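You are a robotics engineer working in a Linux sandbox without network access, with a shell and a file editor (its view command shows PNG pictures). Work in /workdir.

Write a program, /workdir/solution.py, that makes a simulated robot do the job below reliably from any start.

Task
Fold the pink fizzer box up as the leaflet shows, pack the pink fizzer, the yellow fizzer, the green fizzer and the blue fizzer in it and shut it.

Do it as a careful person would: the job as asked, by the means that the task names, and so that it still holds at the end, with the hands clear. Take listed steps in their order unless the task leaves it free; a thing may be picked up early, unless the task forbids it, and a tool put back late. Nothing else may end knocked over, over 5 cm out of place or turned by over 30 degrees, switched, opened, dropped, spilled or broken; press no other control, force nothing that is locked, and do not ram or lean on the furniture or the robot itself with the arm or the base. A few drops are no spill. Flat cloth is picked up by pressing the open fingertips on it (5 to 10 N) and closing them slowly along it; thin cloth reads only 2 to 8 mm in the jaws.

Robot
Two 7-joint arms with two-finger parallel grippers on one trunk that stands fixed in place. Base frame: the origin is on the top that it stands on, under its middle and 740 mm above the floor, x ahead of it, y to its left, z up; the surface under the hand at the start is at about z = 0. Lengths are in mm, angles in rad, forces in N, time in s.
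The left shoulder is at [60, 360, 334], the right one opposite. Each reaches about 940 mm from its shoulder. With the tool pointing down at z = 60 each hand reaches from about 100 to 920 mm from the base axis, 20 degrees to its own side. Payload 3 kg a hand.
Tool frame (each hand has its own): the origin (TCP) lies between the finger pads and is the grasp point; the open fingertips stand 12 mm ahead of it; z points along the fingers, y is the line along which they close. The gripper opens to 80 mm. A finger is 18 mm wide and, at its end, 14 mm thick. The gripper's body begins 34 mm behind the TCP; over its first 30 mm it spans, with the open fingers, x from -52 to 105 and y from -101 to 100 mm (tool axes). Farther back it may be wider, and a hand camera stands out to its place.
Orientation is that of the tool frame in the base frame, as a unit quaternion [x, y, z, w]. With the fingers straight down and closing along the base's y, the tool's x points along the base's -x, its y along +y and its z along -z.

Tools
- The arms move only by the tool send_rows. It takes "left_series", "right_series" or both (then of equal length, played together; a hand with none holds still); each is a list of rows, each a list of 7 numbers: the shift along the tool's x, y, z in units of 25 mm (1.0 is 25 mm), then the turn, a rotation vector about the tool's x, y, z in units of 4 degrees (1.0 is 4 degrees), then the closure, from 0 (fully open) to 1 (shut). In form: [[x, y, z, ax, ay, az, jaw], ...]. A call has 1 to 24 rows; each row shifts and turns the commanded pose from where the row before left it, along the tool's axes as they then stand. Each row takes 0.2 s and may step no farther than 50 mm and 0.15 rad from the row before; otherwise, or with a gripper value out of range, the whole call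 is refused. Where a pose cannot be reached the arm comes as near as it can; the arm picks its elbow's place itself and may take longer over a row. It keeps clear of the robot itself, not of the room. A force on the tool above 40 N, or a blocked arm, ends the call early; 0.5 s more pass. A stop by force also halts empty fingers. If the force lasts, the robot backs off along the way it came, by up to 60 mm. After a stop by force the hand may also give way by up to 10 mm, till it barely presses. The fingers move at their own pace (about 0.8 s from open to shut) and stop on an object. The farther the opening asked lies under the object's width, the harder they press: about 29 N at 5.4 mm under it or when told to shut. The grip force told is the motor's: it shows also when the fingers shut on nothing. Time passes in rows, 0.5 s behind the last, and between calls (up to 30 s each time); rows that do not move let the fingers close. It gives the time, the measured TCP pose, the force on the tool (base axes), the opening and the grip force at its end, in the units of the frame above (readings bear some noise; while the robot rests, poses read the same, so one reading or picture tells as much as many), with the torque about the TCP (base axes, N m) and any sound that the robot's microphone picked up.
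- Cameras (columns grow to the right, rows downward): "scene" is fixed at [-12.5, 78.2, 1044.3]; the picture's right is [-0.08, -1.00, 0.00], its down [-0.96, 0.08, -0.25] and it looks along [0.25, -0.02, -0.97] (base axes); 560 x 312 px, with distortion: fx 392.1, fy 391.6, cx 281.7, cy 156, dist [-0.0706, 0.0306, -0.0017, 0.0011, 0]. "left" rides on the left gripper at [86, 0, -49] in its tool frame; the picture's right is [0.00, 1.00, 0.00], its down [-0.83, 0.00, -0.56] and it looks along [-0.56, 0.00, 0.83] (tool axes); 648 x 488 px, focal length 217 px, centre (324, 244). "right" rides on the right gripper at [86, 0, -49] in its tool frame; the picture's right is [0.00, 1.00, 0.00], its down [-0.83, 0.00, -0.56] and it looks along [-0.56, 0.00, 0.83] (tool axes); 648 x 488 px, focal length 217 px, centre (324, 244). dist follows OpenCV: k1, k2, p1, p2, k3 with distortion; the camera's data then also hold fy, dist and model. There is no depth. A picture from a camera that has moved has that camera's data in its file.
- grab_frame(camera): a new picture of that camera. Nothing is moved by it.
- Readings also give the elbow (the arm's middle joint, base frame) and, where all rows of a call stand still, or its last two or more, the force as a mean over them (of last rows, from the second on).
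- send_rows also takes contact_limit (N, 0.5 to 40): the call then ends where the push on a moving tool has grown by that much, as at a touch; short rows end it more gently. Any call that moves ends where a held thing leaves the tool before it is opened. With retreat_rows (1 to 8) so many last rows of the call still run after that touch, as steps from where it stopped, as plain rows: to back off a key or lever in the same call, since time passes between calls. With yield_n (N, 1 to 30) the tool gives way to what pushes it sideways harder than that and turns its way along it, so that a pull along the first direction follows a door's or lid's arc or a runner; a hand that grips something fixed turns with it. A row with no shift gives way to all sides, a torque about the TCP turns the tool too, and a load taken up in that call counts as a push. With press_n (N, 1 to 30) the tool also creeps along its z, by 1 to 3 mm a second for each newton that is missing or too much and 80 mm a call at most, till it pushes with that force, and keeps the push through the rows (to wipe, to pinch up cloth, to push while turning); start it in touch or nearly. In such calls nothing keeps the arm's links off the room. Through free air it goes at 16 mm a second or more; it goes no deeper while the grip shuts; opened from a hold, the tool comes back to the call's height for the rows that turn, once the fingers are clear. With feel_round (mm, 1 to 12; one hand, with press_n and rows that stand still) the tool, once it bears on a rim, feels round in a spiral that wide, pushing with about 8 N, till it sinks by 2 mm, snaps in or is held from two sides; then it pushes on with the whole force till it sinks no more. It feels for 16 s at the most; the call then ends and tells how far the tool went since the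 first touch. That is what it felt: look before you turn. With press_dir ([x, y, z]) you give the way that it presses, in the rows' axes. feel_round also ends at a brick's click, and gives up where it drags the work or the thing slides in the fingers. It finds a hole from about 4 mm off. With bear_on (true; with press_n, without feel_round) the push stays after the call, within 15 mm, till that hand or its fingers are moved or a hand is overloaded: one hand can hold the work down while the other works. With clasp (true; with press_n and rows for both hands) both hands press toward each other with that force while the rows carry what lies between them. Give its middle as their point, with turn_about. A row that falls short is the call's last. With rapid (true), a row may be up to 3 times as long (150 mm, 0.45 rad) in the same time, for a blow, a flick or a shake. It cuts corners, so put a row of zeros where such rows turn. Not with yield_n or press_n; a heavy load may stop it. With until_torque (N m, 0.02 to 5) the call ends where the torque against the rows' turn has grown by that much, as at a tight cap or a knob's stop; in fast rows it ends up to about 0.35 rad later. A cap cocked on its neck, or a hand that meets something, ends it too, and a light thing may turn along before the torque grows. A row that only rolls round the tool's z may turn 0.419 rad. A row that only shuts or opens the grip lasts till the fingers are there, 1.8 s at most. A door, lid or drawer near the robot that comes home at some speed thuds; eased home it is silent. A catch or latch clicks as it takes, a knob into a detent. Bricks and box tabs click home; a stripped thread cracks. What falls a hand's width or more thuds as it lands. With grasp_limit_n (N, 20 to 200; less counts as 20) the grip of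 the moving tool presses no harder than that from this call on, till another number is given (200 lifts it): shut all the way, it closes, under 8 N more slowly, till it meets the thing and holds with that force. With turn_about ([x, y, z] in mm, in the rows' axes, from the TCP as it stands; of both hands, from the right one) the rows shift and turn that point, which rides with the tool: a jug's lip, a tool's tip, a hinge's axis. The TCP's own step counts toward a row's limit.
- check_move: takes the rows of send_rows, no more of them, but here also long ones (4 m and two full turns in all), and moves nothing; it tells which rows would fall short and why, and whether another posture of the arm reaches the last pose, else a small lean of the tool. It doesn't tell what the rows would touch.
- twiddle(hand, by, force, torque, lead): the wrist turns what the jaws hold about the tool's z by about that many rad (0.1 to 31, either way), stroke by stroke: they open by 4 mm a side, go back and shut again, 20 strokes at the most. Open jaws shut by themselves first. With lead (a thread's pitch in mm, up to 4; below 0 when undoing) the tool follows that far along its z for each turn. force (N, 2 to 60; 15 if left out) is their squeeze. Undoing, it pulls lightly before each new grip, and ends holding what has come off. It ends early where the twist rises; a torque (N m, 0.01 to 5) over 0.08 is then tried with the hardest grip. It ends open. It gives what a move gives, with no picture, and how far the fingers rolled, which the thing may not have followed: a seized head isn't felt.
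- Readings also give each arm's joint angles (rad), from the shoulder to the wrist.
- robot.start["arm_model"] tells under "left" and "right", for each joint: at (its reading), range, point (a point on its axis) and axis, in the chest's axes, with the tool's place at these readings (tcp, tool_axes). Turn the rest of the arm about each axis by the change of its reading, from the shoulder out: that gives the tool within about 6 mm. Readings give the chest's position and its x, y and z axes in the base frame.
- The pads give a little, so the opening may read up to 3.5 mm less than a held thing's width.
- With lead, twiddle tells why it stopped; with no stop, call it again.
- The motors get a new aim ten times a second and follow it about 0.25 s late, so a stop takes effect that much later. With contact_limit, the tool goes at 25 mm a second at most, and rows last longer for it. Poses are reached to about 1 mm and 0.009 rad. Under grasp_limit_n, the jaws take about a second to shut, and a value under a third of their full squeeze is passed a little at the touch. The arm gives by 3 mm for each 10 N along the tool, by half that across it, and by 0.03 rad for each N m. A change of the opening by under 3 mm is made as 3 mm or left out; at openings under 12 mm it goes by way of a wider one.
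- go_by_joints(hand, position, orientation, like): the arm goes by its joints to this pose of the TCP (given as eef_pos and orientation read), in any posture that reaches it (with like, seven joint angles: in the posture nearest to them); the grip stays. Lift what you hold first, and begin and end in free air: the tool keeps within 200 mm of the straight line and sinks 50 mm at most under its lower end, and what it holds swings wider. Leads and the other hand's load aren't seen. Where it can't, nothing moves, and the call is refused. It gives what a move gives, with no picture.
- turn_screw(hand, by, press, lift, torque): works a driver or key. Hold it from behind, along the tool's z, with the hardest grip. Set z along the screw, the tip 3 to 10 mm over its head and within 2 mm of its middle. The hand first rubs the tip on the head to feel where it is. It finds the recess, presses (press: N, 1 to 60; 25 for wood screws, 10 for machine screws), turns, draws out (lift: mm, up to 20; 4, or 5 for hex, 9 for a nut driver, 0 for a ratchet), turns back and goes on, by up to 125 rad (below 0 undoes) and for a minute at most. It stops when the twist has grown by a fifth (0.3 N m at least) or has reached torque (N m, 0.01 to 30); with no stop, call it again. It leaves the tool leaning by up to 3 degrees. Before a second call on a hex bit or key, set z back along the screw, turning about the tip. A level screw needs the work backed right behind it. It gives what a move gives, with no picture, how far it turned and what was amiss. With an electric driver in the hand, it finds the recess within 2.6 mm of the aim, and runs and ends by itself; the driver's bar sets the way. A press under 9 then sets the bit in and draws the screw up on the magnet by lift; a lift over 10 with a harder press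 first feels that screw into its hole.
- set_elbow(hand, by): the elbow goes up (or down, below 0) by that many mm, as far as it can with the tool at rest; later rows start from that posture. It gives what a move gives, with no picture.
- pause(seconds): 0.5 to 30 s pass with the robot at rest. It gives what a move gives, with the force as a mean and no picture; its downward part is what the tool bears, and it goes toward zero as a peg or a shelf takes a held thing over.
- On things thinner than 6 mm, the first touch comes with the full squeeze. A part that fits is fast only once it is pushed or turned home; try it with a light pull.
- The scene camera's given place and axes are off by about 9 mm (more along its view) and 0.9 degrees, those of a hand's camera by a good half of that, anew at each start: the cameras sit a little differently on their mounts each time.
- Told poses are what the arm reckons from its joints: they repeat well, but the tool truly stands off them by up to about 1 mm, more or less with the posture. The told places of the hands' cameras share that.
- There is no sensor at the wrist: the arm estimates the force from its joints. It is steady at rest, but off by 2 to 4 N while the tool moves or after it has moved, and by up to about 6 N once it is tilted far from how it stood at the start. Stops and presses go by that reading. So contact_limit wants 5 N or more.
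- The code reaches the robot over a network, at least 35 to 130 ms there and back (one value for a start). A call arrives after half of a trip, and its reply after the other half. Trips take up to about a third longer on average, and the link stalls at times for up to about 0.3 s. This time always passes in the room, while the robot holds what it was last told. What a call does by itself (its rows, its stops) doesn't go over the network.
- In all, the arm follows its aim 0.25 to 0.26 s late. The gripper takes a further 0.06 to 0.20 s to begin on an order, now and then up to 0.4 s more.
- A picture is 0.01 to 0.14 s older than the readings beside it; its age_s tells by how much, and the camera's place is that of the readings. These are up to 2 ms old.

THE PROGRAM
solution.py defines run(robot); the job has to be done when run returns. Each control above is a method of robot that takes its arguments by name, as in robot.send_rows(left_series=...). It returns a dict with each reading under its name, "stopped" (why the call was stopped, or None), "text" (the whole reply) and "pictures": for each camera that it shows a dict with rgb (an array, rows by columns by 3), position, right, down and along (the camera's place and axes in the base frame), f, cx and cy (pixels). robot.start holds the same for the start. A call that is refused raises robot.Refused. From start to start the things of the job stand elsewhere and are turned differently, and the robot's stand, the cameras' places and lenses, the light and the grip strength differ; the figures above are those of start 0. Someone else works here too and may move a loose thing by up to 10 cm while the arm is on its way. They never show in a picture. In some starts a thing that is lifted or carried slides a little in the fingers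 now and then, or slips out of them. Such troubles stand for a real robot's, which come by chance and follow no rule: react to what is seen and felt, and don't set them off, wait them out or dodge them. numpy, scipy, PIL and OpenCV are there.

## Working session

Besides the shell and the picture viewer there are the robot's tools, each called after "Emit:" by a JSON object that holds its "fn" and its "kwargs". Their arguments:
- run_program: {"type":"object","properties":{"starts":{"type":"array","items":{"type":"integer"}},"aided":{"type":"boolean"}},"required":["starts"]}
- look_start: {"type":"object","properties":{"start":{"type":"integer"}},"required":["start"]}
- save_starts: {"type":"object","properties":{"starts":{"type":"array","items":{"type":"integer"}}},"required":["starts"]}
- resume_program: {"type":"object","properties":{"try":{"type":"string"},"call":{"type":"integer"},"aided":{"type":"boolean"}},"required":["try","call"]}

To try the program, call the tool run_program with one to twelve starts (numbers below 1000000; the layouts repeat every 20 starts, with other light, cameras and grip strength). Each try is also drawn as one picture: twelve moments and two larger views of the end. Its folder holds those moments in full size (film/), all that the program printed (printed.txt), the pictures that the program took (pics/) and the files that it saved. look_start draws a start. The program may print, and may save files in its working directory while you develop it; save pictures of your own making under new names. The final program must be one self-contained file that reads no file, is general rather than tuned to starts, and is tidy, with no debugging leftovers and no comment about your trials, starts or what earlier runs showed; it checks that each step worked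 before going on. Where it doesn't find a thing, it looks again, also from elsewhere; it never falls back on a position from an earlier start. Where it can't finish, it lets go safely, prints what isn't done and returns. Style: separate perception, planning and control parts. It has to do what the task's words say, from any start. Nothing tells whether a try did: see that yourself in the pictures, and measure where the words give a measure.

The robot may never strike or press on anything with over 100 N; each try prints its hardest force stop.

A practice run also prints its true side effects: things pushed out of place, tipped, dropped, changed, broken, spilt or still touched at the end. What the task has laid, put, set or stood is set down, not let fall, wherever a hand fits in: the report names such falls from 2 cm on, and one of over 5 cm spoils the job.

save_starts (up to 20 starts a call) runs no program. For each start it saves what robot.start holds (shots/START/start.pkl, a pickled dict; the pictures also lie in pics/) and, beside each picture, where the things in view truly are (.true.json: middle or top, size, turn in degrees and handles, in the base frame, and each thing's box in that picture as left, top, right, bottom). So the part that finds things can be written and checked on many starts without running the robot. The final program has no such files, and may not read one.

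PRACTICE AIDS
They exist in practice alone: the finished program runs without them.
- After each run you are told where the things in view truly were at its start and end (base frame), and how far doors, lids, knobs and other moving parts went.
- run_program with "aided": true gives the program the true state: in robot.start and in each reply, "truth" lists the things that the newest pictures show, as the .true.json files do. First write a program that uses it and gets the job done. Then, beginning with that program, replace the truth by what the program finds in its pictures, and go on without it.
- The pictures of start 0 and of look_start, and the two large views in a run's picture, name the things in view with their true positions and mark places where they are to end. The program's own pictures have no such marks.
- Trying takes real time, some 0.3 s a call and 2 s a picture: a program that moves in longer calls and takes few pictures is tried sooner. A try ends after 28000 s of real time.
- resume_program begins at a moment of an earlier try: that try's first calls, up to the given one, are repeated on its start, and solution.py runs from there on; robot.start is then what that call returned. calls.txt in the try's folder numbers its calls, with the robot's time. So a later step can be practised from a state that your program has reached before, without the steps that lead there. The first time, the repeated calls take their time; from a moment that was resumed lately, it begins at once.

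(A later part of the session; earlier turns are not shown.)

```bash
cd /workdir && wc -l src/*.py dev/*.py && cat src/10_geometry.py
```

```text
   316 src/10_geometry.py
   284 src/30_planning.py
   127 src/40_control.py
   445 src/50_steps.py
    60 src/60_job.py
    29 dev/base0.py
    74 dev/base1.py
    56 dev/coll.py
    25 dev/e1.py
    31 dev/e2.py
    20 dev/e3.py
    24 dev/e4.py
    21 dev/e5.py
    16 dev/e6.py
    32 dev/e7.py
    17 dev/e8.py
    31 dev/e9.py
    26 dev/env.py
    12 dev/f0.py
     9 dev/f1.py
    26 dev/f2.py
    23 dev/f3.py
    23 dev/hv.py
    38 dev/kin.py
    22 dev/kin0.py
    25 dev/lay.py
    16 dev/mont.py
    84 dev/ops1.py
    77 dev/ops2.py
     6 dev/pre.py
    52 dev/shim.py
     5 dev/t.py
     5 dev/tail.py
    17 dev/viz.py
  2074 total
"""Fold the pink fizzer box, pack the four fizzers in it and shut it.

Lengths are in mm, forces in N and angles in degrees; only joint angles are in rad.
The parts of this file: geometry, perception, planning, control, the steps and the job.
"""
import itertools
from contextlib import suppress
from dataclasses import dataclass, field, replace

import cv2
import numpy as np
from scipy import ndimage
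from scipy.optimize import least_squares
from scipy.spatial import cKDTree
from scipy.spatial.transform import Rotation

# ======================================================================================
# Geometry: poses, the robot's arms and the box's blank
# ======================================================================================

HANDS = ("left", "right")
OTHER = {"left": "right", "right": "left"}
OWN_SIDE = {"left": 1, "right": -1}
UP = np.array([0.0, 0.0, 1.0])
TIP = 12.0          # how far the fingertips stand ahead of the TCP
FINGER = 14.0       # a fingertip's thickness
WIDE = 80.0         # the gripper's full opening


def cosd(angle):
    return np.cos(np.radians(angle))


def sind(angle):
    return np.sin(np.radians(angle))


def wrap(angle):
    return (angle + 180) % 360 - 180


def heading(azimuth):
    return np.array([cosd(azimuth), sind(azimuth), 0.0])


def turn(axis, angle):
    return cv2.Rodrigues(np.radians(angle) * np.asarray(axis, float))[0]


class Pose:
    """A frame. As an aim for a hand it may also name the gripper's opening."""

    def __init__(self, p=(0, 0, 0), R=np.eye(3), width=None):
        self.p, self.R, self.width = np.array(p, float), R, width

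    def __matmul__(self, other):
        return Pose(self.apply(other.p), self.R @ other.R, other.width)

    def apply(self, points):
        return np.asarray(points, float) @ self.R.T + self.p

    def inverse(self):
        return Pose(-self.R.T @ self.p, self.R.T)

    def moved(self, x=0.0, y=0.0, z=0.0):
        return Pose(self.p + (x, y, z), self.R, self.width)

    def raised_to(self, z):
        return self.moved(z=max(0.0, z - self.p[2]))

    def opened(self, width):
        return Pose(self.p, self.R, width)


def on_table(x, y, yaw):
    return Pose((x, y, 0), turn(UP, yaw))


def tool_at(point, camera=0.0, pitch=0.0, roll=0.0, width=None, touch=(0, 0, TIP)):
    """The pose that puts the tool's point `touch` at `point`, fingers down.

    The camera stands toward the azimuth `camera`; the hand leans toward its camera by
    `pitch` and toward the tool's +y by `roll`.
    """
    R = (turn(UP, camera - 180) @ turn((0, 1, 0), -pitch) @ turn((1, 0, 0), -roll)
         @ np.diag([-1.0, 1.0, -1.0]))
    return Pose(np.asarray(point, float) - R @ touch, R, width)


def _beads(link, start, end, radius, count):
    return [(link, centre, radius) for centre in np.linspace(start, end, count)]


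class Arm:
    """Kinematics of one arm, and its shape as a string of spheres."""

    UPPER, FORE, ELBOW, WRIST, REACH = 316.0, 384.0, 82.5, 88.0, 207.0
    OFFSETS = np.array([(0, 0, 0), (0, 0, 0), (0, 0, UPPER), (ELBOW, 0, 0),
                        (-ELBOW, 0, FORE), (0, 0, 0), (-WRIST, 0, REACH)])
    LINKS = (_beads(0, (0, -72, 0), (0, 72, 0), 66, 3)
             + _beads(2, (0, 0, -245), (0, 0, -80), 60, 4)
             + _beads(3, (0, -55, 0), (0, 55, 0), 60, 3)
             + _beads(4, (0, 0, -300), (0, 0, -220), 60, 3)
             + _beads(4, (0, 40, -180), (0, 40, -180), 48, 1)
             + _beads(4, (0, 75, -130), (0, 85, -60), 34, 3)
             + _beads(4, (0, 50, 0), (0, 80, 0), 52, 2)
             + _beads(5, (0, 0, 0), (-40, 0, 0), 50, 2)
             + _beads(5, (-88, 0, -36), (-88, 0, 64), 46, 4))
    HAND = (_beads(6, (0, -62, -122), (0, -62, -122), 34, 1)
            + _beads(6, (0, -72, -60), (0, 72, -60), 31, 7)
            + _beads(6, (0, -78, -80), (0, 78, -80), 26, 7)
            + _beads(6, (-38, 0, -52), (-38, 0, -72), 22, 2)
            + _beads(6, (93, 0, -60), (93, 0, -60), 22, 1)
            + _beads(6, (45, 0, -82), (70, 0, -72), 10, 3)
            + _beads(6, (0, -47, -10), (0, 47, -10), 14, 2))
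    RADII = np.array([radius for _, _, radius in LINKS + HAND])

    def __init__(self, hand, start):
        model = start["arm_model"][hand]
        self.shoulder = np.add(start["chest position"], model["point"][0])
        self.limits = np.array(model["range"], float)
        self.mirror = -OWN_SIDE[hand]
        self.signs = np.array([self.mirror, 1] * 3 + [self.mirror], float)
        self.beads = [np.reshape([centre for i, centre, _ in self.LINKS + self.HAND if i == link], (-1, 3))
                      * (1, self.mirror, 1) for link in range(7)]

    def margin(self, postures):
        """How far each posture stays from the nearest joint limit."""
        return np.minimum(postures - self.limits[:, 0], self.limits[:, 1] - postures).min(-1)

    def frames(self, postures):
        """The origin and the axes of each link; the last origin is the TCP."""
        q = np.asarray(postures, float) * self.signs
        cos, sin = np.cos(q)[..., None], np.sin(q)[..., None]
        origin, R, frames = self.shoulder, np.zeros((*q.shape[:-1], 3, 3)) + np.eye(3), []
        for i, offset in enumerate(self.OFFSETS):
            origin, c, s = origin + R @ offset, cos[..., i, :], sin[..., i, :]
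            x, y, z = np.moveaxis(R, -1, 0)
            R = np.stack((c * x - s * z, y, s * x + c * z) if i % 2 else
                         (c * x + s * y, c * y - s * x, z), -1)
            frames.append((origin, R))
        return frames

    def spheres(self, postures):
        """The centres of the arm's spheres for each posture."""
        return np.concatenate([origin[..., None, :] + beads @ np.swapaxes(R, -1, -2)
                               for beads, (origin, R) in zip(self.beads, self.frames(postures))], -2)

    def follow(self, postures, shift, spin=np.zeros(3)):
        """The postures after the tool has shifted and turned, with the least joint motion."""
        count = 2 + int(max(np.abs(shift).max() / 50, np.abs(spin).max() / 0.25))
        frames = self.frames(postures)
        start, start_R = frames[-1]
        for part in np.r_[1:count + 1, count] / count:
            origins = np.stack([origin for origin, _ in frames], -2)
            axes = np.stack([R[..., 2 - i % 2] for i, (_, R) in enumerate(frames)], -2)
            tcp, R = frames[-1]
            jacobian = np.concatenate([np.cross(axes, tcp[:, None] - origins) / 1000, axes], -1)
            goal_R = Rotation.from_rotvec(part * spin).as_matrix() @ start_R
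            error = np.c_[(start + part * shift - tcp) / 1000, np.cross(R, goal_R, axis=1).sum(2) / 2]
            weights = np.linalg.solve(np.swapaxes(jacobian, 1, 2) @ jacobian + 1e-4 * np.eye(6),
                                      error[..., None])
            postures = postures + (jacobian @ weights)[..., 0] * self.signs
            frames = self.frames(postures)
        return postures

    def postures(self, pose, samples=120):
        """All postures that reach a pose, sampled along the last joint's range."""
        q7 = np.linspace(*self.limits[6], samples) * self.signs[6]
        tool = pose.R[:, 2]
        aside = np.outer(np.cos(q7), pose.R[:, 0]) - np.outer(np.sin(q7), pose.R[:, 1])
        axis6 = np.cross(tool, aside)
        wrist = pose.p - self.REACH * tool + self.WRIST * aside - self.shoulder
        span = np.linalg.norm(wrist, axis=1)
        ray = wrist / span[:, None]
        upper, fore = np.hypot(self.ELBOW, (self.UPPER, self.FORE))
        kinks = np.arctan2(self.ELBOW, (self.UPPER, self.FORE))

        def between(a, b, axis):
            return np.arctan2((np.cross(a, b) * axis).sum(1), (a * b).sum(1))

        found = []
        with np.errstate(invalid="ignore"):
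            q4 = kinks.sum() + np.arccos((span**2 - upper**2 - fore**2) / (2 * upper * fore))
            bend = q4 - np.arctan2(self.ELBOW + fore * np.sin(q4 - kinks[1]),
                                   self.UPPER + fore * np.cos(q4 - kinks[1]))
            along, across = ray @ tool, -(ray * aside).sum(1)
            for wrist_sign, shoulder_sign in itertools.product((1, -1), repeat=2):
                q6 = np.arctan2(across, along) + wrist_sign * np.arccos(
                    np.cos(bend) / np.hypot(along, across))
                q6 = (q6 + 1.5) % (2 * np.pi) - 1.5
                axis5 = np.outer(np.cos(q6), tool) - np.sin(q6)[:, None] * aside
                axis4 = np.cross(ray, axis5) / np.sin(bend)[:, None]
                axis3 = (np.cos(q4)[:, None] * axis5
                         - np.sin(q4)[:, None] * np.cross(axis4, axis5))
                q2 = shoulder_sign * np.arccos(axis3[:, 2])
                q1 = np.arctan2(shoulder_sign * axis3[:, 1], shoulder_sign * axis3[:, 0])
                axis2 = np.c_[-np.sin(q1), np.cos(q1), 0 * q1]
                found.append(np.c_[q1, q2, between(axis2, axis4, axis3), q4,
                                   between(axis4, axis6, axis5), q6, q7] * self.signs)
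            found = np.vstack(found)
            return found[self.margin(found) > 0]


def _ring(centre, radius):
    return [centre + radius * heading(azimuth) for azimuth in range(0, 360, 20)]


# Surface points of the camera mast (its foot, its bar and its pole) and of the arms' columns.
TRUNK = np.vstack([_ring((0, 0, z), 46) for z in (0, 20, 40)]
                  + [list(itertools.product(range(-120, 81, 10), (-23, 0, 23), (88, 105)))]
                  + [_ring((15 - 0.2 * z, 0, z), 20) for z in range(105, 700, 20)]
                  + [_ring((x, 360 * side, z), radius) for side in (1, -1) for x, z, radius in
                     [(40, 0, 100)] + [(60, z, 80 if z < 100 else 70) for z in range(0, 220, 30)]])

CARD = 3.0          # the card's thickness
HEIGHT = 46.0       # the folded box's height


@dataclass(frozen=True)
class Panel:
    """A panel of the flat blank: x runs across it, y from the base toward the lid."""

    parent: str
    crease: tuple       # a point of the crease that joins it to its parent
    azimuth: float      # the way in which it reaches out from that crease
    outline: np.ndarray

    @property
    def frame(self):
        """On the table under the crease, with x along the flat panel."""
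        return on_table(*self.crease, self.azimuth)

    @property
    def length(self):
        return ((self.outline - self.crease) @ heading(self.azimuth)[:2]).max()


def _blank():
    def across(half):
        return np.array(half + [(-x, y) for x, y in half[::-1]], float)

    panels = {
        "base": Panel("", (0, 0), 0, across([(81.5, -74), (81.5, 74)])),
        "front wall": Panel("base", (0, -74), -90, across([(82, -117), (82, -74)])),
        "wall top": Panel("front wall", (0, -117), -90, across([(79, -124), (79, -117)])),
        "inner wall": Panel("wall top", (0, -124), -90, across([(78, -167), (78, -124)])),
        "back wall": Panel("base", (0, 74), 90, across([(82, 74), (82, 117)])),
        "lid": Panel("back wall", (0, 117), 90, across([(77, 117), (77, 255)])),
        "lid flap": Panel("lid", (0, 255), 90, across([(71, 255), (60, 290)])),
    }
    for word, sign in (("right", 1), ("left", -1)):
        side, outward = f"{word} side", 90 - 90 * sign
        for name, parent, crease, azimuth, outline in (
            ("side", "base", (81.5, 0), outward,
             [(81.5, -71), (125, -71), (125, 71), (81.5, 71)]),
            ("front ear", side, (103, -70.7), -90,
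             [(84, -128), (114, -128), (123, -109), (123, -70.7), (84, -70.7)]),
            ("back ear", side, (103, 70.7), 90,
             [(84, 70.7), (123, 70.7), (123, 102), (114, 121), (84, 121)]),
            ("lid wing", "lid", (77, 198), outward,
             [(77, 122), (80, 122), (112, 162), (112, 235), (100, 249), (77, 249)]),
        ):
            panels[f"{word} {name}"] = Panel(parent, (sign * crease[0], crease[1]), azimuth,
                                             (np.array(outline, float) * (sign, 1))[::sign])
    return panels


BLANK = _blank()
CREASES = tuple(name for name, panel in BLANK.items() if panel.parent)


@dataclass(frozen=True)
class Box:
    """Where the box's base lies, and how far each crease is folded."""

    x: float
    y: float
    yaw: float
    folds: dict = field(default_factory=lambda: dict.fromkeys(CREASES, 0.0))

    @property
    def frame(self):
        return on_table(self.x, self.y, self.yaw)

    @property
    def place(self):
        return np.array([self.x, self.y, self.yaw])

    def placed(self, place):
        return Box(*place, self.folds)

    def folded(self, folds):
        return replace(self, folds={**self.folds, **folds})

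    def placements(self):
        """For each panel, the map from the flat blank to the base frame."""
        placed = {"base": self.frame}
        for name in CREASES:
            panel = BLANK[name]
            pivot = np.array([*panel.crease, CARD / 2])
            R = turn(heading(panel.azimuth - 90), self.folds[name])
            placed[name] = placed[panel.parent] @ Pose(pivot - R @ pivot, R)
        return placed

    def edge_points(self, spacing):
        """Points all along the panels' edges, in the base frame."""
        points = []
        for name, placement in self.placements().items():
            corners = np.pad(BLANK[name].outline, ((0, 0), (0, 1)), constant_values=CARD / 2)
            for a, b in zip(corners, np.roll(corners, -1, 0)):
                count = int(np.linalg.norm(b - a) / spacing) + 1
                points.append(placement.apply(np.linspace(a, b, count, endpoint=False)))
        return np.vstack(points)
```

Emit:
{"fn": "resume_program", "kwargs": {"try": "076_start13", "call": 364, "aided": true}}

```text
start 13: the program ran to its end; ended at 729 s after 17 calls; force stops 1, the hardest at 40 N; side effects: none; picture: runs/077_start13/film.png
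truly, at the start (base frame, mm): pink fizzer box middle [327.0, -59.0, 2.0], turned 171.0 degrees; pink fizzer middle [332.0, 333.0, 13.0], turned 94.0 degrees; pink fizzer box inside top [327.0, -61.0, 3.0], turned 171.0 degrees; yellow fizzer middle [327.0, 409.0, 13.0], turned 94.0 degrees; green fizzer middle [256.0, 328.0, 13.0], turned 94.0 degrees; blue fizzer middle [251.0, 404.0, 13.0], turned 94.0 degrees; fizzer box leaflet middle [599.0, 249.0, 133.0], turned -88.0 degrees; pink fizzer box left front ear middle [443.0, 22.0, 2.0], turned to -0.0 degrees (shut 90.0, open 0.0); pink fizzer box left side middle [429.0, -75.0, 2.0], turned to 0.0 degrees (shut 90.0, open 0.0); pink fizzer box inner wall middle [349.0, 84.0, 2.0], turned to 0.0 degrees (shut 90.0, open 0.0); pink fizzer box wall top middle [345.0, 60.0, 2.0], turned to -0.0 degrees (shut 90.0, open 0.0); pink fizzer box front wall middle [341.0, 35.0, 2.0], turned to -0.0 degrees (shut 90.0, open 0.0); fizzer tray middle [292.0, 368.0, 6.0], turned 94.0 degrees; pink fizzer box left back ear middle [414.0, -169.0, 2.0], turned to 0.0 degrees (shut 90.0, open 0.0); pink fizzer box right front ear middle [240.0, 53.0, 2.0], turned to -0.0 degrees (shut 90.0, open 0.0); pink fizzer box back wall middle [312.0, -154.0, 2.0], turned to -0.0 degrees (shut 90.0, open 0.0)
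truly, at the end (base frame, mm): pink fizzer box middle [371.0, -108.0, 2.0], turned -175.0 degrees; pink fizzer middle [332.0, 333.0, 13.0], turned 94.0 degrees; pink fizzer box inside top [371.0, -110.0, 3.0], turned -175.0 degrees; green fizzer middle [256.0, 328.0, 13.0], turned 94.0 degrees; pink fizzer box left lid wing middle [465.0, -284.0, 38.0], turned to 79.8 degrees (shut 90.0, open 0.0); pink fizzer box left back ear middle [435.0, -181.0, 23.0], turned to 74.5 degrees (shut 90.0, open 0.0); pink fizzer box lid flap middle [391.0, -355.0, 56.0], turned to 84.7 degrees (shut 90.0, open 0.0); pink fizzer box lid middle [386.0, -292.0, 21.0], turned to 12.2 degrees (shut 90.0, open 0.0); pink fizzer box right back ear middle [319.0, -191.0, 23.0], turned to 72.9 degrees (shut 90.0, open 0.0); pink fizzer box right lid wing middle [305.0, -297.0, 37.0], turned to 77.6 degrees (shut 90.0, open 0.0); pink fizzer box back wall middle [379.0, -204.0, 3.0], turned to 2.7 degrees (shut 90.0, open 0.0); pink fizzer box left side middle [453.0, -102.0, 23.0], turned to 88.8 degrees (shut 90.0, open 0.0); pink fizzer box wall top middle [365.0, -37.0, 45.0], turned to 83.5 degrees (shut 90.0, open 0.0); pink fizzer box right side middle [289.0, -115.0, 23.0], turned to 88.8 degrees (shut 90.0, open 0.0); pink fizzer box front wall middle [365.0, -34.0, 23.0], turned to 89.3 degrees (shut 90.0, open 0.0); pink fizzer box inner wall middle [365.0, -41.0, 24.0], turned to 95.5 degrees (shut 90.0, open 0.0)
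truly, parts that move: pink fizzer box left front ear turns from 90 (shut) to 0 (open) degrees: -0 at the start, -0 to -0 on the way, -0 at the end; pink fizzer box left side turns from 90 (shut) to 0 (open) degrees: 0 at the start, 0 to 89.8 on the way, 88.8 at the end; pink fizzer box inner wall turns from 90 (shut) to 0 (open) degrees: 0 at the start, 0 to 95.5 on the way, 95.5 at the end; pink fizzer box wall top turns from 90 (shut) to 0 (open) degrees: -0 at the start, -0 to 88.2 on the way, 83.5 at the end; pink fizzer box front wall turns from 90 (shut) to 0 (open) degrees: -0 at the start, -0 to 90.6 on the way, 89.3 at the end; pink fizzer box left back ear turns from 90 (shut) to 0 (open) degrees: 0 at the start, 0 to 76.9 on the way, 74.5 at the end; pink fizzer box right front ear turns from 90 (shut) to 0 (open) degrees: -0 at the start, -0 to -0 on the way, -0 at the end; pink fizzer box back wall turns from 90 (shut) to 0 (open) degrees: -0 at the start, -0.1 to 19 on the way, 2.7 at the end
```

```bash
cd /workdir && sh dev/lg
```

```text
look t=706 n=3 fw=89 wt=86 iw=94 fl=85 Rs=89 RFe=90 RBe=72 Rw=78 Ls=90 LFe=90 LBe=74 Lw=80 box=369,-21,2/-177/0
== folding the back wall up 0.1s 
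   cast la
   gap 299 l m0.43 room inf r m0.40 room inf
  pinched l[-4.1  0.3  9.9] w9 F[-1  2 -1] box=369,-22,2/-177/0
  tip28 l[-25.2  -0.3  75.7] w9 F[0 1 1] fw=91 bw=13 lid=11 box=370,-34,39/-177/24
  tip49 l[-61.6  -0.4 116.7] w11 F[ 1 -1  5] wt=88 lid=24 box=372,-60,65/-177/39
  tip70 l[-107.8   -0.5  142.8] w14 F[ 2 -2 12] iw=92 bw=16 lid=34 RBe=74 LBe=76 box=374,-96,82/-177/50
   HALT n=12 out of reach
   ! left hand: row 5 (row 5: the arm is stretched; short by 10.0 mm and 0.07 rad)
   TROUBLE out of reach
look t=729 n=17 fw=89 wt=84 iw=96 bw=3 lid=12 LBe=74 box=371,-108,2/-175/0
```

```bash
cd /workdir && cat src/30_planning.py src/40_control.py
```

```text
# ======================================================================================
# Planning: which hand does what and in which posture, and where the box should lie
# ======================================================================================

TRAVEL_HEIGHT = 250.0
WATCH = {"left": tool_at((350, 130, TRAVEL_HEIGHT), 90, -15),
         "right": tool_at((400, -220, TRAVEL_HEIGHT), -90, -15)}
ASIDE = {hand: tool_at((330, 330 * side, 400), 90 * side) for hand, side in OWN_SIDE.items()}


class Trouble(Exception):
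    """A step could not be planned or did not go as planned."""


def manners(spins=(0, 180), leans=(0,)):
    """Ways of holding the hand, turned and leant about its fingertips, that do the same work."""
    return [Pose((0, 0, TIP - 6.5 * abs(sind(lean))), turn(UP, spin) @ turn((0, 1, 0), lean))
            @ Pose((0, 0, -TIP)) for spin in spins for lean in leans]


def held(pose, manner):
    return (pose @ manner).opened(pose.width)


def entry_over(hand, pose):
    """Where a hand travels to before it comes down to a pose."""
    if pose.p[2] >= TRAVEL_HEIGHT:
        return pose
    return pose.raised_to(TRAVEL_HEIGHT).moved(y=25 * OWN_SIDE[hand])


@dataclass
class Role:
    """One hand's part in a step: its key poses, in a frame that is fixed to the box."""

    frame: Pose
    keys: list
    manners: list = field(default_factory=manners)
    hand_gap: float = 10.0      # how near this hand may come to the other hand


@dataclass
class Course:
    """One way for one arm to play a role."""

    hand: str
    manner: Pose
    entry: Pose
    posture: np.ndarray     # at the entry
    spheres: np.ndarray     # by pose: the entry, halfway down, then the role's keys
    merit: float


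def goals_of(cast):
    return {course.hand: (course.entry, course.posture) for course in cast}


def arm_gaps(first, second, hand_gap=np.inf):
    """The least gap between two arms for each pair of their sphere sets.

    The two hands themselves don't count as long as they stay `hand_gap` apart.
    """
    a, b = first.reshape(-1, 3), second.reshape(-1, 3)
    squares = (a * a).sum(1)[:, None] + (b * b).sum(1) - 2 * a @ b.T
    count, links = len(Arm.RADII), len(Arm.LINKS)
    gaps = np.sqrt(np.abs(squares)).reshape(-1, count, len(b) // count, count)
    gaps -= (Arm.RADII[:, None] + Arm.RADII)[:, None]
    hands = gaps[:, links:, :, links:]
    hands[hands > hand_gap] = np.inf
    return gaps.min(1).min(-1).reshape(first.shape[:-2] + second.shape[:-2])


class Planner:
    def __init__(self, start):
        self.arms = {hand: Arm(hand, start) for hand in HANDS}
        self.watching = {hand: self.easy_posture(hand, WATCH[hand]) for hand in HANDS}
        self.aside = {hand: self.easy_posture(hand, ASIDE[hand]) for hand in HANDS}
        self.set_obstacles(np.zeros((0, 3)))

    def set_obstacles(self, points):
        """Takes the surface points of all that must not be touched; adds the trunk."""
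        self.obstacles = cKDTree(np.vstack([points, TRUNK]))
        self.idle = {hand: [course for pose in (WATCH, ASIDE)
                            for course in self.courses(hand, [pose[hand]], [Pose()])] for hand in HANDS}

    def clearance(self, spheres):
        distance = self.obstacles.query(spheres, distance_upper_bound=120)[0]
        return (distance - Arm.RADII).min(-1)

    def courses(self, hand, keys, choices, spare=0):
        """The best ways for an arm to go through these poses, in any of these manners."""
        arm, entry = self.arms[hand], entry_over(hand, keys[0])
        starts = []
        for manner in choices:
            q = arm.postures(held(entry, manner), 90)
            q = q[(abs(q[:, 0] - 0.8) < 1.7) & (abs(q[:, 2]) < 1.3) & (abs(q[:, 4]) < 1.75)
                  & (arm.margin(q) > 0.22 + 0.02 * spare)]
            starts += [(manner, posture) for posture in q[::1 + len(q) // 8]]
        if not starts:
            return []
        poses = [entry, Pose((entry.p + keys[0].p) / 2, entry.R)] + keys
        offsets = np.array([manner.p for manner, _ in starts])
        track = [np.array([posture for _, posture in starts])]
        for a, b in zip(poses, poses[1:]):
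            track.append(arm.follow(track[-1], b.apply(offsets) - a.apply(offsets),
                                    Rotation.from_matrix(b.R @ a.R.T).as_rotvec()))
        track = np.array(track)
        spheres = arm.spheres(track).astype(np.float32)
        margin, room = arm.margin(track).min(0), self.clearance(spheres).min(0)
        good = ((margin > 0.12 + 0.04 * spare) & (room > 8 + 6 * spare)
                & (abs(np.diff(track, axis=0)).max((0, 2)) < 1.6)
                & ((spheres[..., 2] - Arm.RADII)[..., :len(Arm.LINKS)].min((0, 2)) > 55))
        merit = (100 * np.minimum(margin, 0.4) + 0.6 * np.minimum(room, 40)
                 - 8 * abs(track[..., [2, 4]]).max(0).sum(1))
        return [Course(hand, manner, held(entry, manner), posture, spheres[:, i], merit[i])
                for i, (manner, posture) in enumerate(starts) if good[i]]

    def cast(self, frame, roles, spare=0):
        """Gives each role a hand and a posture. Returns the two hands' courses, or None.

        The higher `spare`, the more room has to be left to spare.
        """
        casts, hand_gap = [], min(role.hand_gap for role in roles)
        keys = [[frame @ role.frame @ key for key in role.keys] for role in roles]
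        for hand in HANDS:
            if len(roles) > 1 and (keys[0][0].p[1] - keys[1][0].p[1]) * OWN_SIDE[hand] < -140:
                continue
            firsts = self.courses(hand, keys[0], roles[0].manners, spare)
            seconds = firsts and (self.idle[OTHER[hand]] if len(roles) == 1 else
                                  self.courses(OTHER[hand], keys[1], roles[1].manners, spare))
            if not seconds:
                continue
            a, b = (np.array([course.spheres for course in courses]) for courses in (firsts, seconds))
            gaps = np.min([arm_gaps(a[:, i], b[:, i], hand_gap) for i in (0, 1, 2, -1)], 0)
            merit = np.add.outer(*([course.merit for course in courses] for courses in (firsts, seconds)))
            hope = np.where(gaps < 12 + 8 * spare, -np.inf, merit + np.minimum(gaps, 70))
            for index in np.argsort(-hope, None)[:min(12, np.isfinite(hope).sum())]:
                i, j = np.unravel_index(index, hope.shape)
                gap = min(gaps[i, j], arm_gaps(a[i, 2:], b[j, 2:], hand_gap).min())
                if gap >= 12 + 8 * spare:
                    casts.append((merit[i, j] + min(gap, 70), (firsts[i], seconds[j])))
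        for _, cast in sorted(casts, key=lambda entry: -entry[0])[:4]:
            if self.route(self.watching, goals_of(cast))[1] > 3:
                return cast
        return None

    def way_up(self, now, rises):
        """The shifts by which the hands best rise by so much, away from all that is near."""
        sideways = np.array([0 * UP] + [length * heading(azimuth) for length in (35, 80)
                                        for azimuth in range(0, 360, 45)])
        shifts = {hand: sideways * (rises[hand] > 0) + rises[hand] * UP for hand in HANDS}
        postures = {hand: np.tile(now[hand], (len(sideways), 1)) for hand in HANDS}
        merit = -0.1 * np.add.outer(*[np.linalg.norm(sideways, axis=1)] * 2)
        for _ in range(4):
            spheres, room = [], []
            for hand, arm in self.arms.items():
                postures[hand] = arm.follow(postures[hand], shifts[hand] / 4)
                spheres.append(arm.spheres(postures[hand]))
                room.append(np.minimum(self.clearance(spheres[-1]), 200 * arm.margin(postures[hand])))
            least = np.minimum(arm_gaps(*spheres), np.minimum.outer(*room))
            merit -= 0.1 * np.maximum(0, 35 - least) ** 2
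        best = np.unravel_index(merit.argmax(), merit.shape)
        return {hand: shifts[hand][i] for hand, i in zip(HANDS, best)}

    def easy_posture(self, hand, pose):
        """The posture for a pose in free air with the elbow upright."""
        q = self.arms[hand].postures(pose, 300)
        q = q[(abs(q[:, 0] - 0.8) < 1.9) & (self.arms[hand].margin(q) > 0.22)]
        if not len(q):
            raise Trouble("a pose is out of reach")
        return q[np.argmin(abs(q[:, 2]) + 0.3 * abs(q[:, 4]))]

    def route(self, now, goals):
        """Orders the joint moves to `goals` (hand: pose and posture), stepping aside if need be.

        Returns the moves and the least gap on the way.
        """
        direct = [(hand, *goal) for hand, goal in goals.items()]
        aside = [(hand, ASIDE[hand], self.aside[hand]) for hand in goals]
        best = (), -np.inf
        for count in range(len(aside) + 1):
            for first, then in itertools.product(itertools.permutations(aside, count),
                                                 itertools.permutations(direct)):
                state, least = dict(now), np.inf
                for hand, _, posture in first + then:
                    swept = self.arms[hand].spheres(np.linspace(state[hand], posture, 16)[1:])
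                    still = self.arms[OTHER[hand]].spheres(state[OTHER[hand]])
                    least = min(least, arm_gaps(swept, still).min(), self.clearance(swept).min())
                    state[hand] = posture
                if least > best[1]:
                    best = first + then, least
            if best[1] > 8:
                break
        return best


class Floor:
    """The room that the blank has on the table, by its place (x, y, yaw)."""

    LOW, CELL, SHAPE = np.array([-200, -800, 0]), np.array([10, 10, 5]), (110, 170, 72)
    MARGIN = 22.0

    def __init__(self, obstacles, box):
        taken = np.zeros(self.SHAPE[:2], bool)
        cells = self.cells(obstacles[obstacles[:, 2] < 70])
        taken[cells[:2]] = True
        distance = ndimage.distance_transform_edt(~taken) * self.CELL[0]
        distance = np.pad(distance, 32)
        points = replace(box, x=0, y=0, yaw=0).edge_points(25)
        self.room = np.zeros(self.SHAPE, np.float32)
        for k in range(self.SHAPE[2]):
            shifts = np.unique(np.rint(points @ turn(UP, 5 * k)[:2].T / 10).astype(int) + 32, axis=0)
            self.room[..., k] = np.min([distance[i:i + self.SHAPE[0], j:j + self.SHAPE[1]]
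                                        for i, j in shifts], 0)

    def cells(self, places):
        i, j, k = np.moveaxis(np.rint((places - self.LOW) / self.CELL).astype(int), -1, 0)
        return i.clip(0, self.SHAPE[0] - 1), j.clip(0, self.SHAPE[1] - 1), k % self.SHAPE[2]

    def explore(self, place, ways, allowed, depth=5):
        """Searches breadth first where the blank gets by sliding along parts of the ways.

        `ways` holds shifts in the blank's own frame, by way and stride; `allowed` tells which
        of them can be made first. Returns the places, how many slides each takes, and the
        way and stride of its first slide.
        """
        places, firsts, found = np.array([place], float), None, []
        seen = np.zeros(np.array(self.SHAPE) // 2, bool)
        for count in range(1, depth + 1):
            x, y, yaw = places.T[..., None, None]
            ends = np.stack([x + cosd(yaw) * ways[..., 0] - sind(yaw) * ways[..., 1],
                             y + sind(yaw) * ways[..., 0] + cosd(yaw) * ways[..., 1],
                             yaw + ways[..., 2]], -1)
            least = np.minimum(self.MARGIN, self.room[self.cells(places)])[:, None, None]
            clear = np.minimum.accumulate(self.room[self.cells(ends)] >= least, -1)
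            clear &= (abs(ends[..., 0] - 360) < 160) & (abs(ends[..., 1]) < 330)
            origin, way, stride = np.nonzero(clear & allowed if count == 1 else clear)
            order = np.argsort(stride, kind="stable")
            places = ends[origin, way, stride][order]
            firsts = (np.c_[way, stride] if count == 1 else firsts[origin])[order]
            cells = np.ravel_multi_index(np.array(self.cells(places)) // 2, seen.shape)
            cells, index = np.unique(cells, return_index=True)
            index = index[~seen.flat[cells]]
            seen.flat[cells] = True
            places, firsts = places[index], firsts[index]
            found.append((places, np.full(len(places), count), firsts))
        return map(np.concatenate, zip(*found))


def apart(places, place):
    """How far places (x, y, yaw) of the box are from one, a degree counting as 3 mm."""
    shift = np.asarray(places, float) - place
    return np.hypot(np.hypot(shift[..., 0], shift[..., 1]), 3 * wrap(shift[..., 2]))


def plan_slide(planner, box, steps, slides, spare):
    """The first slide toward a place where the arms have room for one of the steps."""
    floor = Floor(planner.obstacles.data, box)
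    ways = np.array([slide.way for slide in slides])
    allowed = np.ones(ways.shape[:2], bool)
    cramped = [box.place]
    for _ in range(25):
        places, counts, firsts = floor.explore(box.place, ways, allowed)
        cost = (70 * counts + 0.25 * apart(places, box.place)
                + np.min([apart(places, station) for station in steps[0].STATIONS], 0))
        cost[floor.room[floor.cells(places)] < floor.MARGIN] = np.inf
        for i in np.argsort(cost)[:np.isfinite(cost).sum()]:
            if apart(cramped, places[i]).min() > 12 + 0.25 * len(cramped):
                there = box.placed(places[i])
                if any(planner.cast(there.frame, step.roles(there), spare) for step in steps):
                    break
                cramped.append(places[i])
        else:
            break
        way, stride = firsts[i]
        slide = replace(slides[way], way=ways[way, :stride + 1])
        cast = planner.cast(box.frame, slide.roles(box))
        log('   slide',way,stride,'to',places[i],'in',counts[i],'tested',len(cramped),bool(cast))  # DEV
        if cast:
            return slide
        allowed[way, stride // 2:] = False
    raise Trouble("no place was found where the arms have room")


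# ======================================================================================
# Control: the two hands, driven by poses
# ======================================================================================

STIFFNESS = 2.6     # N for each mm by which a hand is aimed into what it touches


class Halted(Trouble):
    """A move ended early."""


class Drive:
    """Turns poses in the base frame into the robot's calls and keeps its readings."""

    def __init__(self, robot):
        self.robot, self.reading, self.heard = robot, robot.start, ""
        self.aims = {hand: self.pose(hand) for hand in HANDS}

    def pose(self, hand):
        return Pose(self.reading[f"{hand}_eef_pos"],
                    Rotation.from_quat(self.reading[f"{hand}_orientation"]).as_matrix(),
                    self.reading[f"{hand}_width"])

    def postures(self):
        return {hand: np.array(self.reading[f"{hand}_joint angles"]) for hand in HANDS}

    def picture(self, camera):
        return self.robot.grab_frame(camera=camera)["pictures"][camera]

    def move(self, paths, step=40.0, **options):
        """Takes each hand through its poses, `step` mm a row; the hands keep in step."""
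        rows = {hand: [] for hand in paths}
        for goals in zip(*paths.values()):
            legs = []
            for hand, goal in zip(paths, goals):
                aim = self.aims[hand]
                self.aims[hand] = goal.opened(aim.width if goal.width is None else goal.width)
                legs.append((hand, aim.R.T @ (goal.p - aim.p),
                             Rotation.from_matrix(aim.R.T @ goal.R).as_rotvec()))
            count = int(np.ceil(max(max(np.linalg.norm(shift) / step,
                                        np.linalg.norm(spin) / 0.13, 1)
                                    for _, shift, spin in legs)))
            for hand, shift, spin in legs:
                closure = float(np.clip(1 - self.aims[hand].width / WIDE, 0, 1))
                for i in range(count):
                    ahead = Rotation.from_rotvec(-spin * i / count).apply(shift / count)
                    rows[hand].append([*(ahead / 25).tolist(),
                                       *(np.degrees(spin) / count / 4).tolist(), closure])
        for i in range(0, max(map(len, rows.values())), 24):
            self._call(self.robot.send_rows, **options,
                       **{f"{hand}_series": series[i:i + 24] for hand, series in rows.items()})

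    def by_joints(self, hand, pose, posture):
        if abs(self.postures()[hand] - posture).max() > 0.02:
            self.aims[hand] = pose.opened(self.aims[hand].width)
            self._call(self.robot.go_by_joints, hand=hand, position=pose.p.tolist(),
                       orientation=Rotation.from_matrix(pose.R).as_quat().tolist(),
                       like=posture.tolist())

    def wait(self, seconds):
        self._call(self.robot.pause, seconds=seconds)

    def _call(self, control, **arguments):
        try:
            self.reading = control(**arguments)
            self.heard += self.reading["text"]
            reason = self.reading["stopped"]
            if "out of reach" in self.reading["text"]:
                reason = "out of reach"
        except self.robot.Refused as refusal:
            reason = f"refused: {refusal}"
        if reason:
            for hand in HANDS:
                self.aims[hand] = self.pose(hand).opened(self.aims[hand].width)
            raise Halted(reason)


@dataclass(eq=False)
class Hand:
    """A hand as a step sees it: in the frame of its role, whatever the manner in which it is held."""

    drive: Drive
    name: str
    frame: Pose
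    manner: Pose

    def outward(self, pose):
        return held(self.frame @ pose, self.manner)

    def inward(self, pose):
        return held(self.frame.inverse() @ pose, self.manner.inverse())

    @property
    def aim(self):
        return self.inward(self.drive.aims[self.name])

    @property
    def pose(self):
        return self.inward(self.drive.pose(self.name))

    @property
    def force(self):
        return self.frame.R.T @ self.drive.reading[f"{self.name}_ft_force"]

    def go(self, *poses, **options):
        together({self: poses}, **options)

    def grip(self, width):
        self.go(self.aim.opened(width))

    def press(self, pose, force):
        """Comes down to a pose in touch and bears on it."""
        self.go(pose.moved(z=14), step=25)
        idle = self.force[2]
        self.go(pose.moved(z=-0.6 * force / STIFFNESS), step=3)
        missing = force - (self.force[2] - idle)
        if missing > 0.85 * force:
            raise Trouble("the hand found nothing to bear on")
        self.go(self.aim.moved(z=-missing / STIFFNESS), step=2)


def together(paths, **options):
    drive = next(iter(paths)).drive
    drive.move({hand.name: [hand.outward(pose) for pose in poses]
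                for hand, poses in paths.items()}, **options)
```

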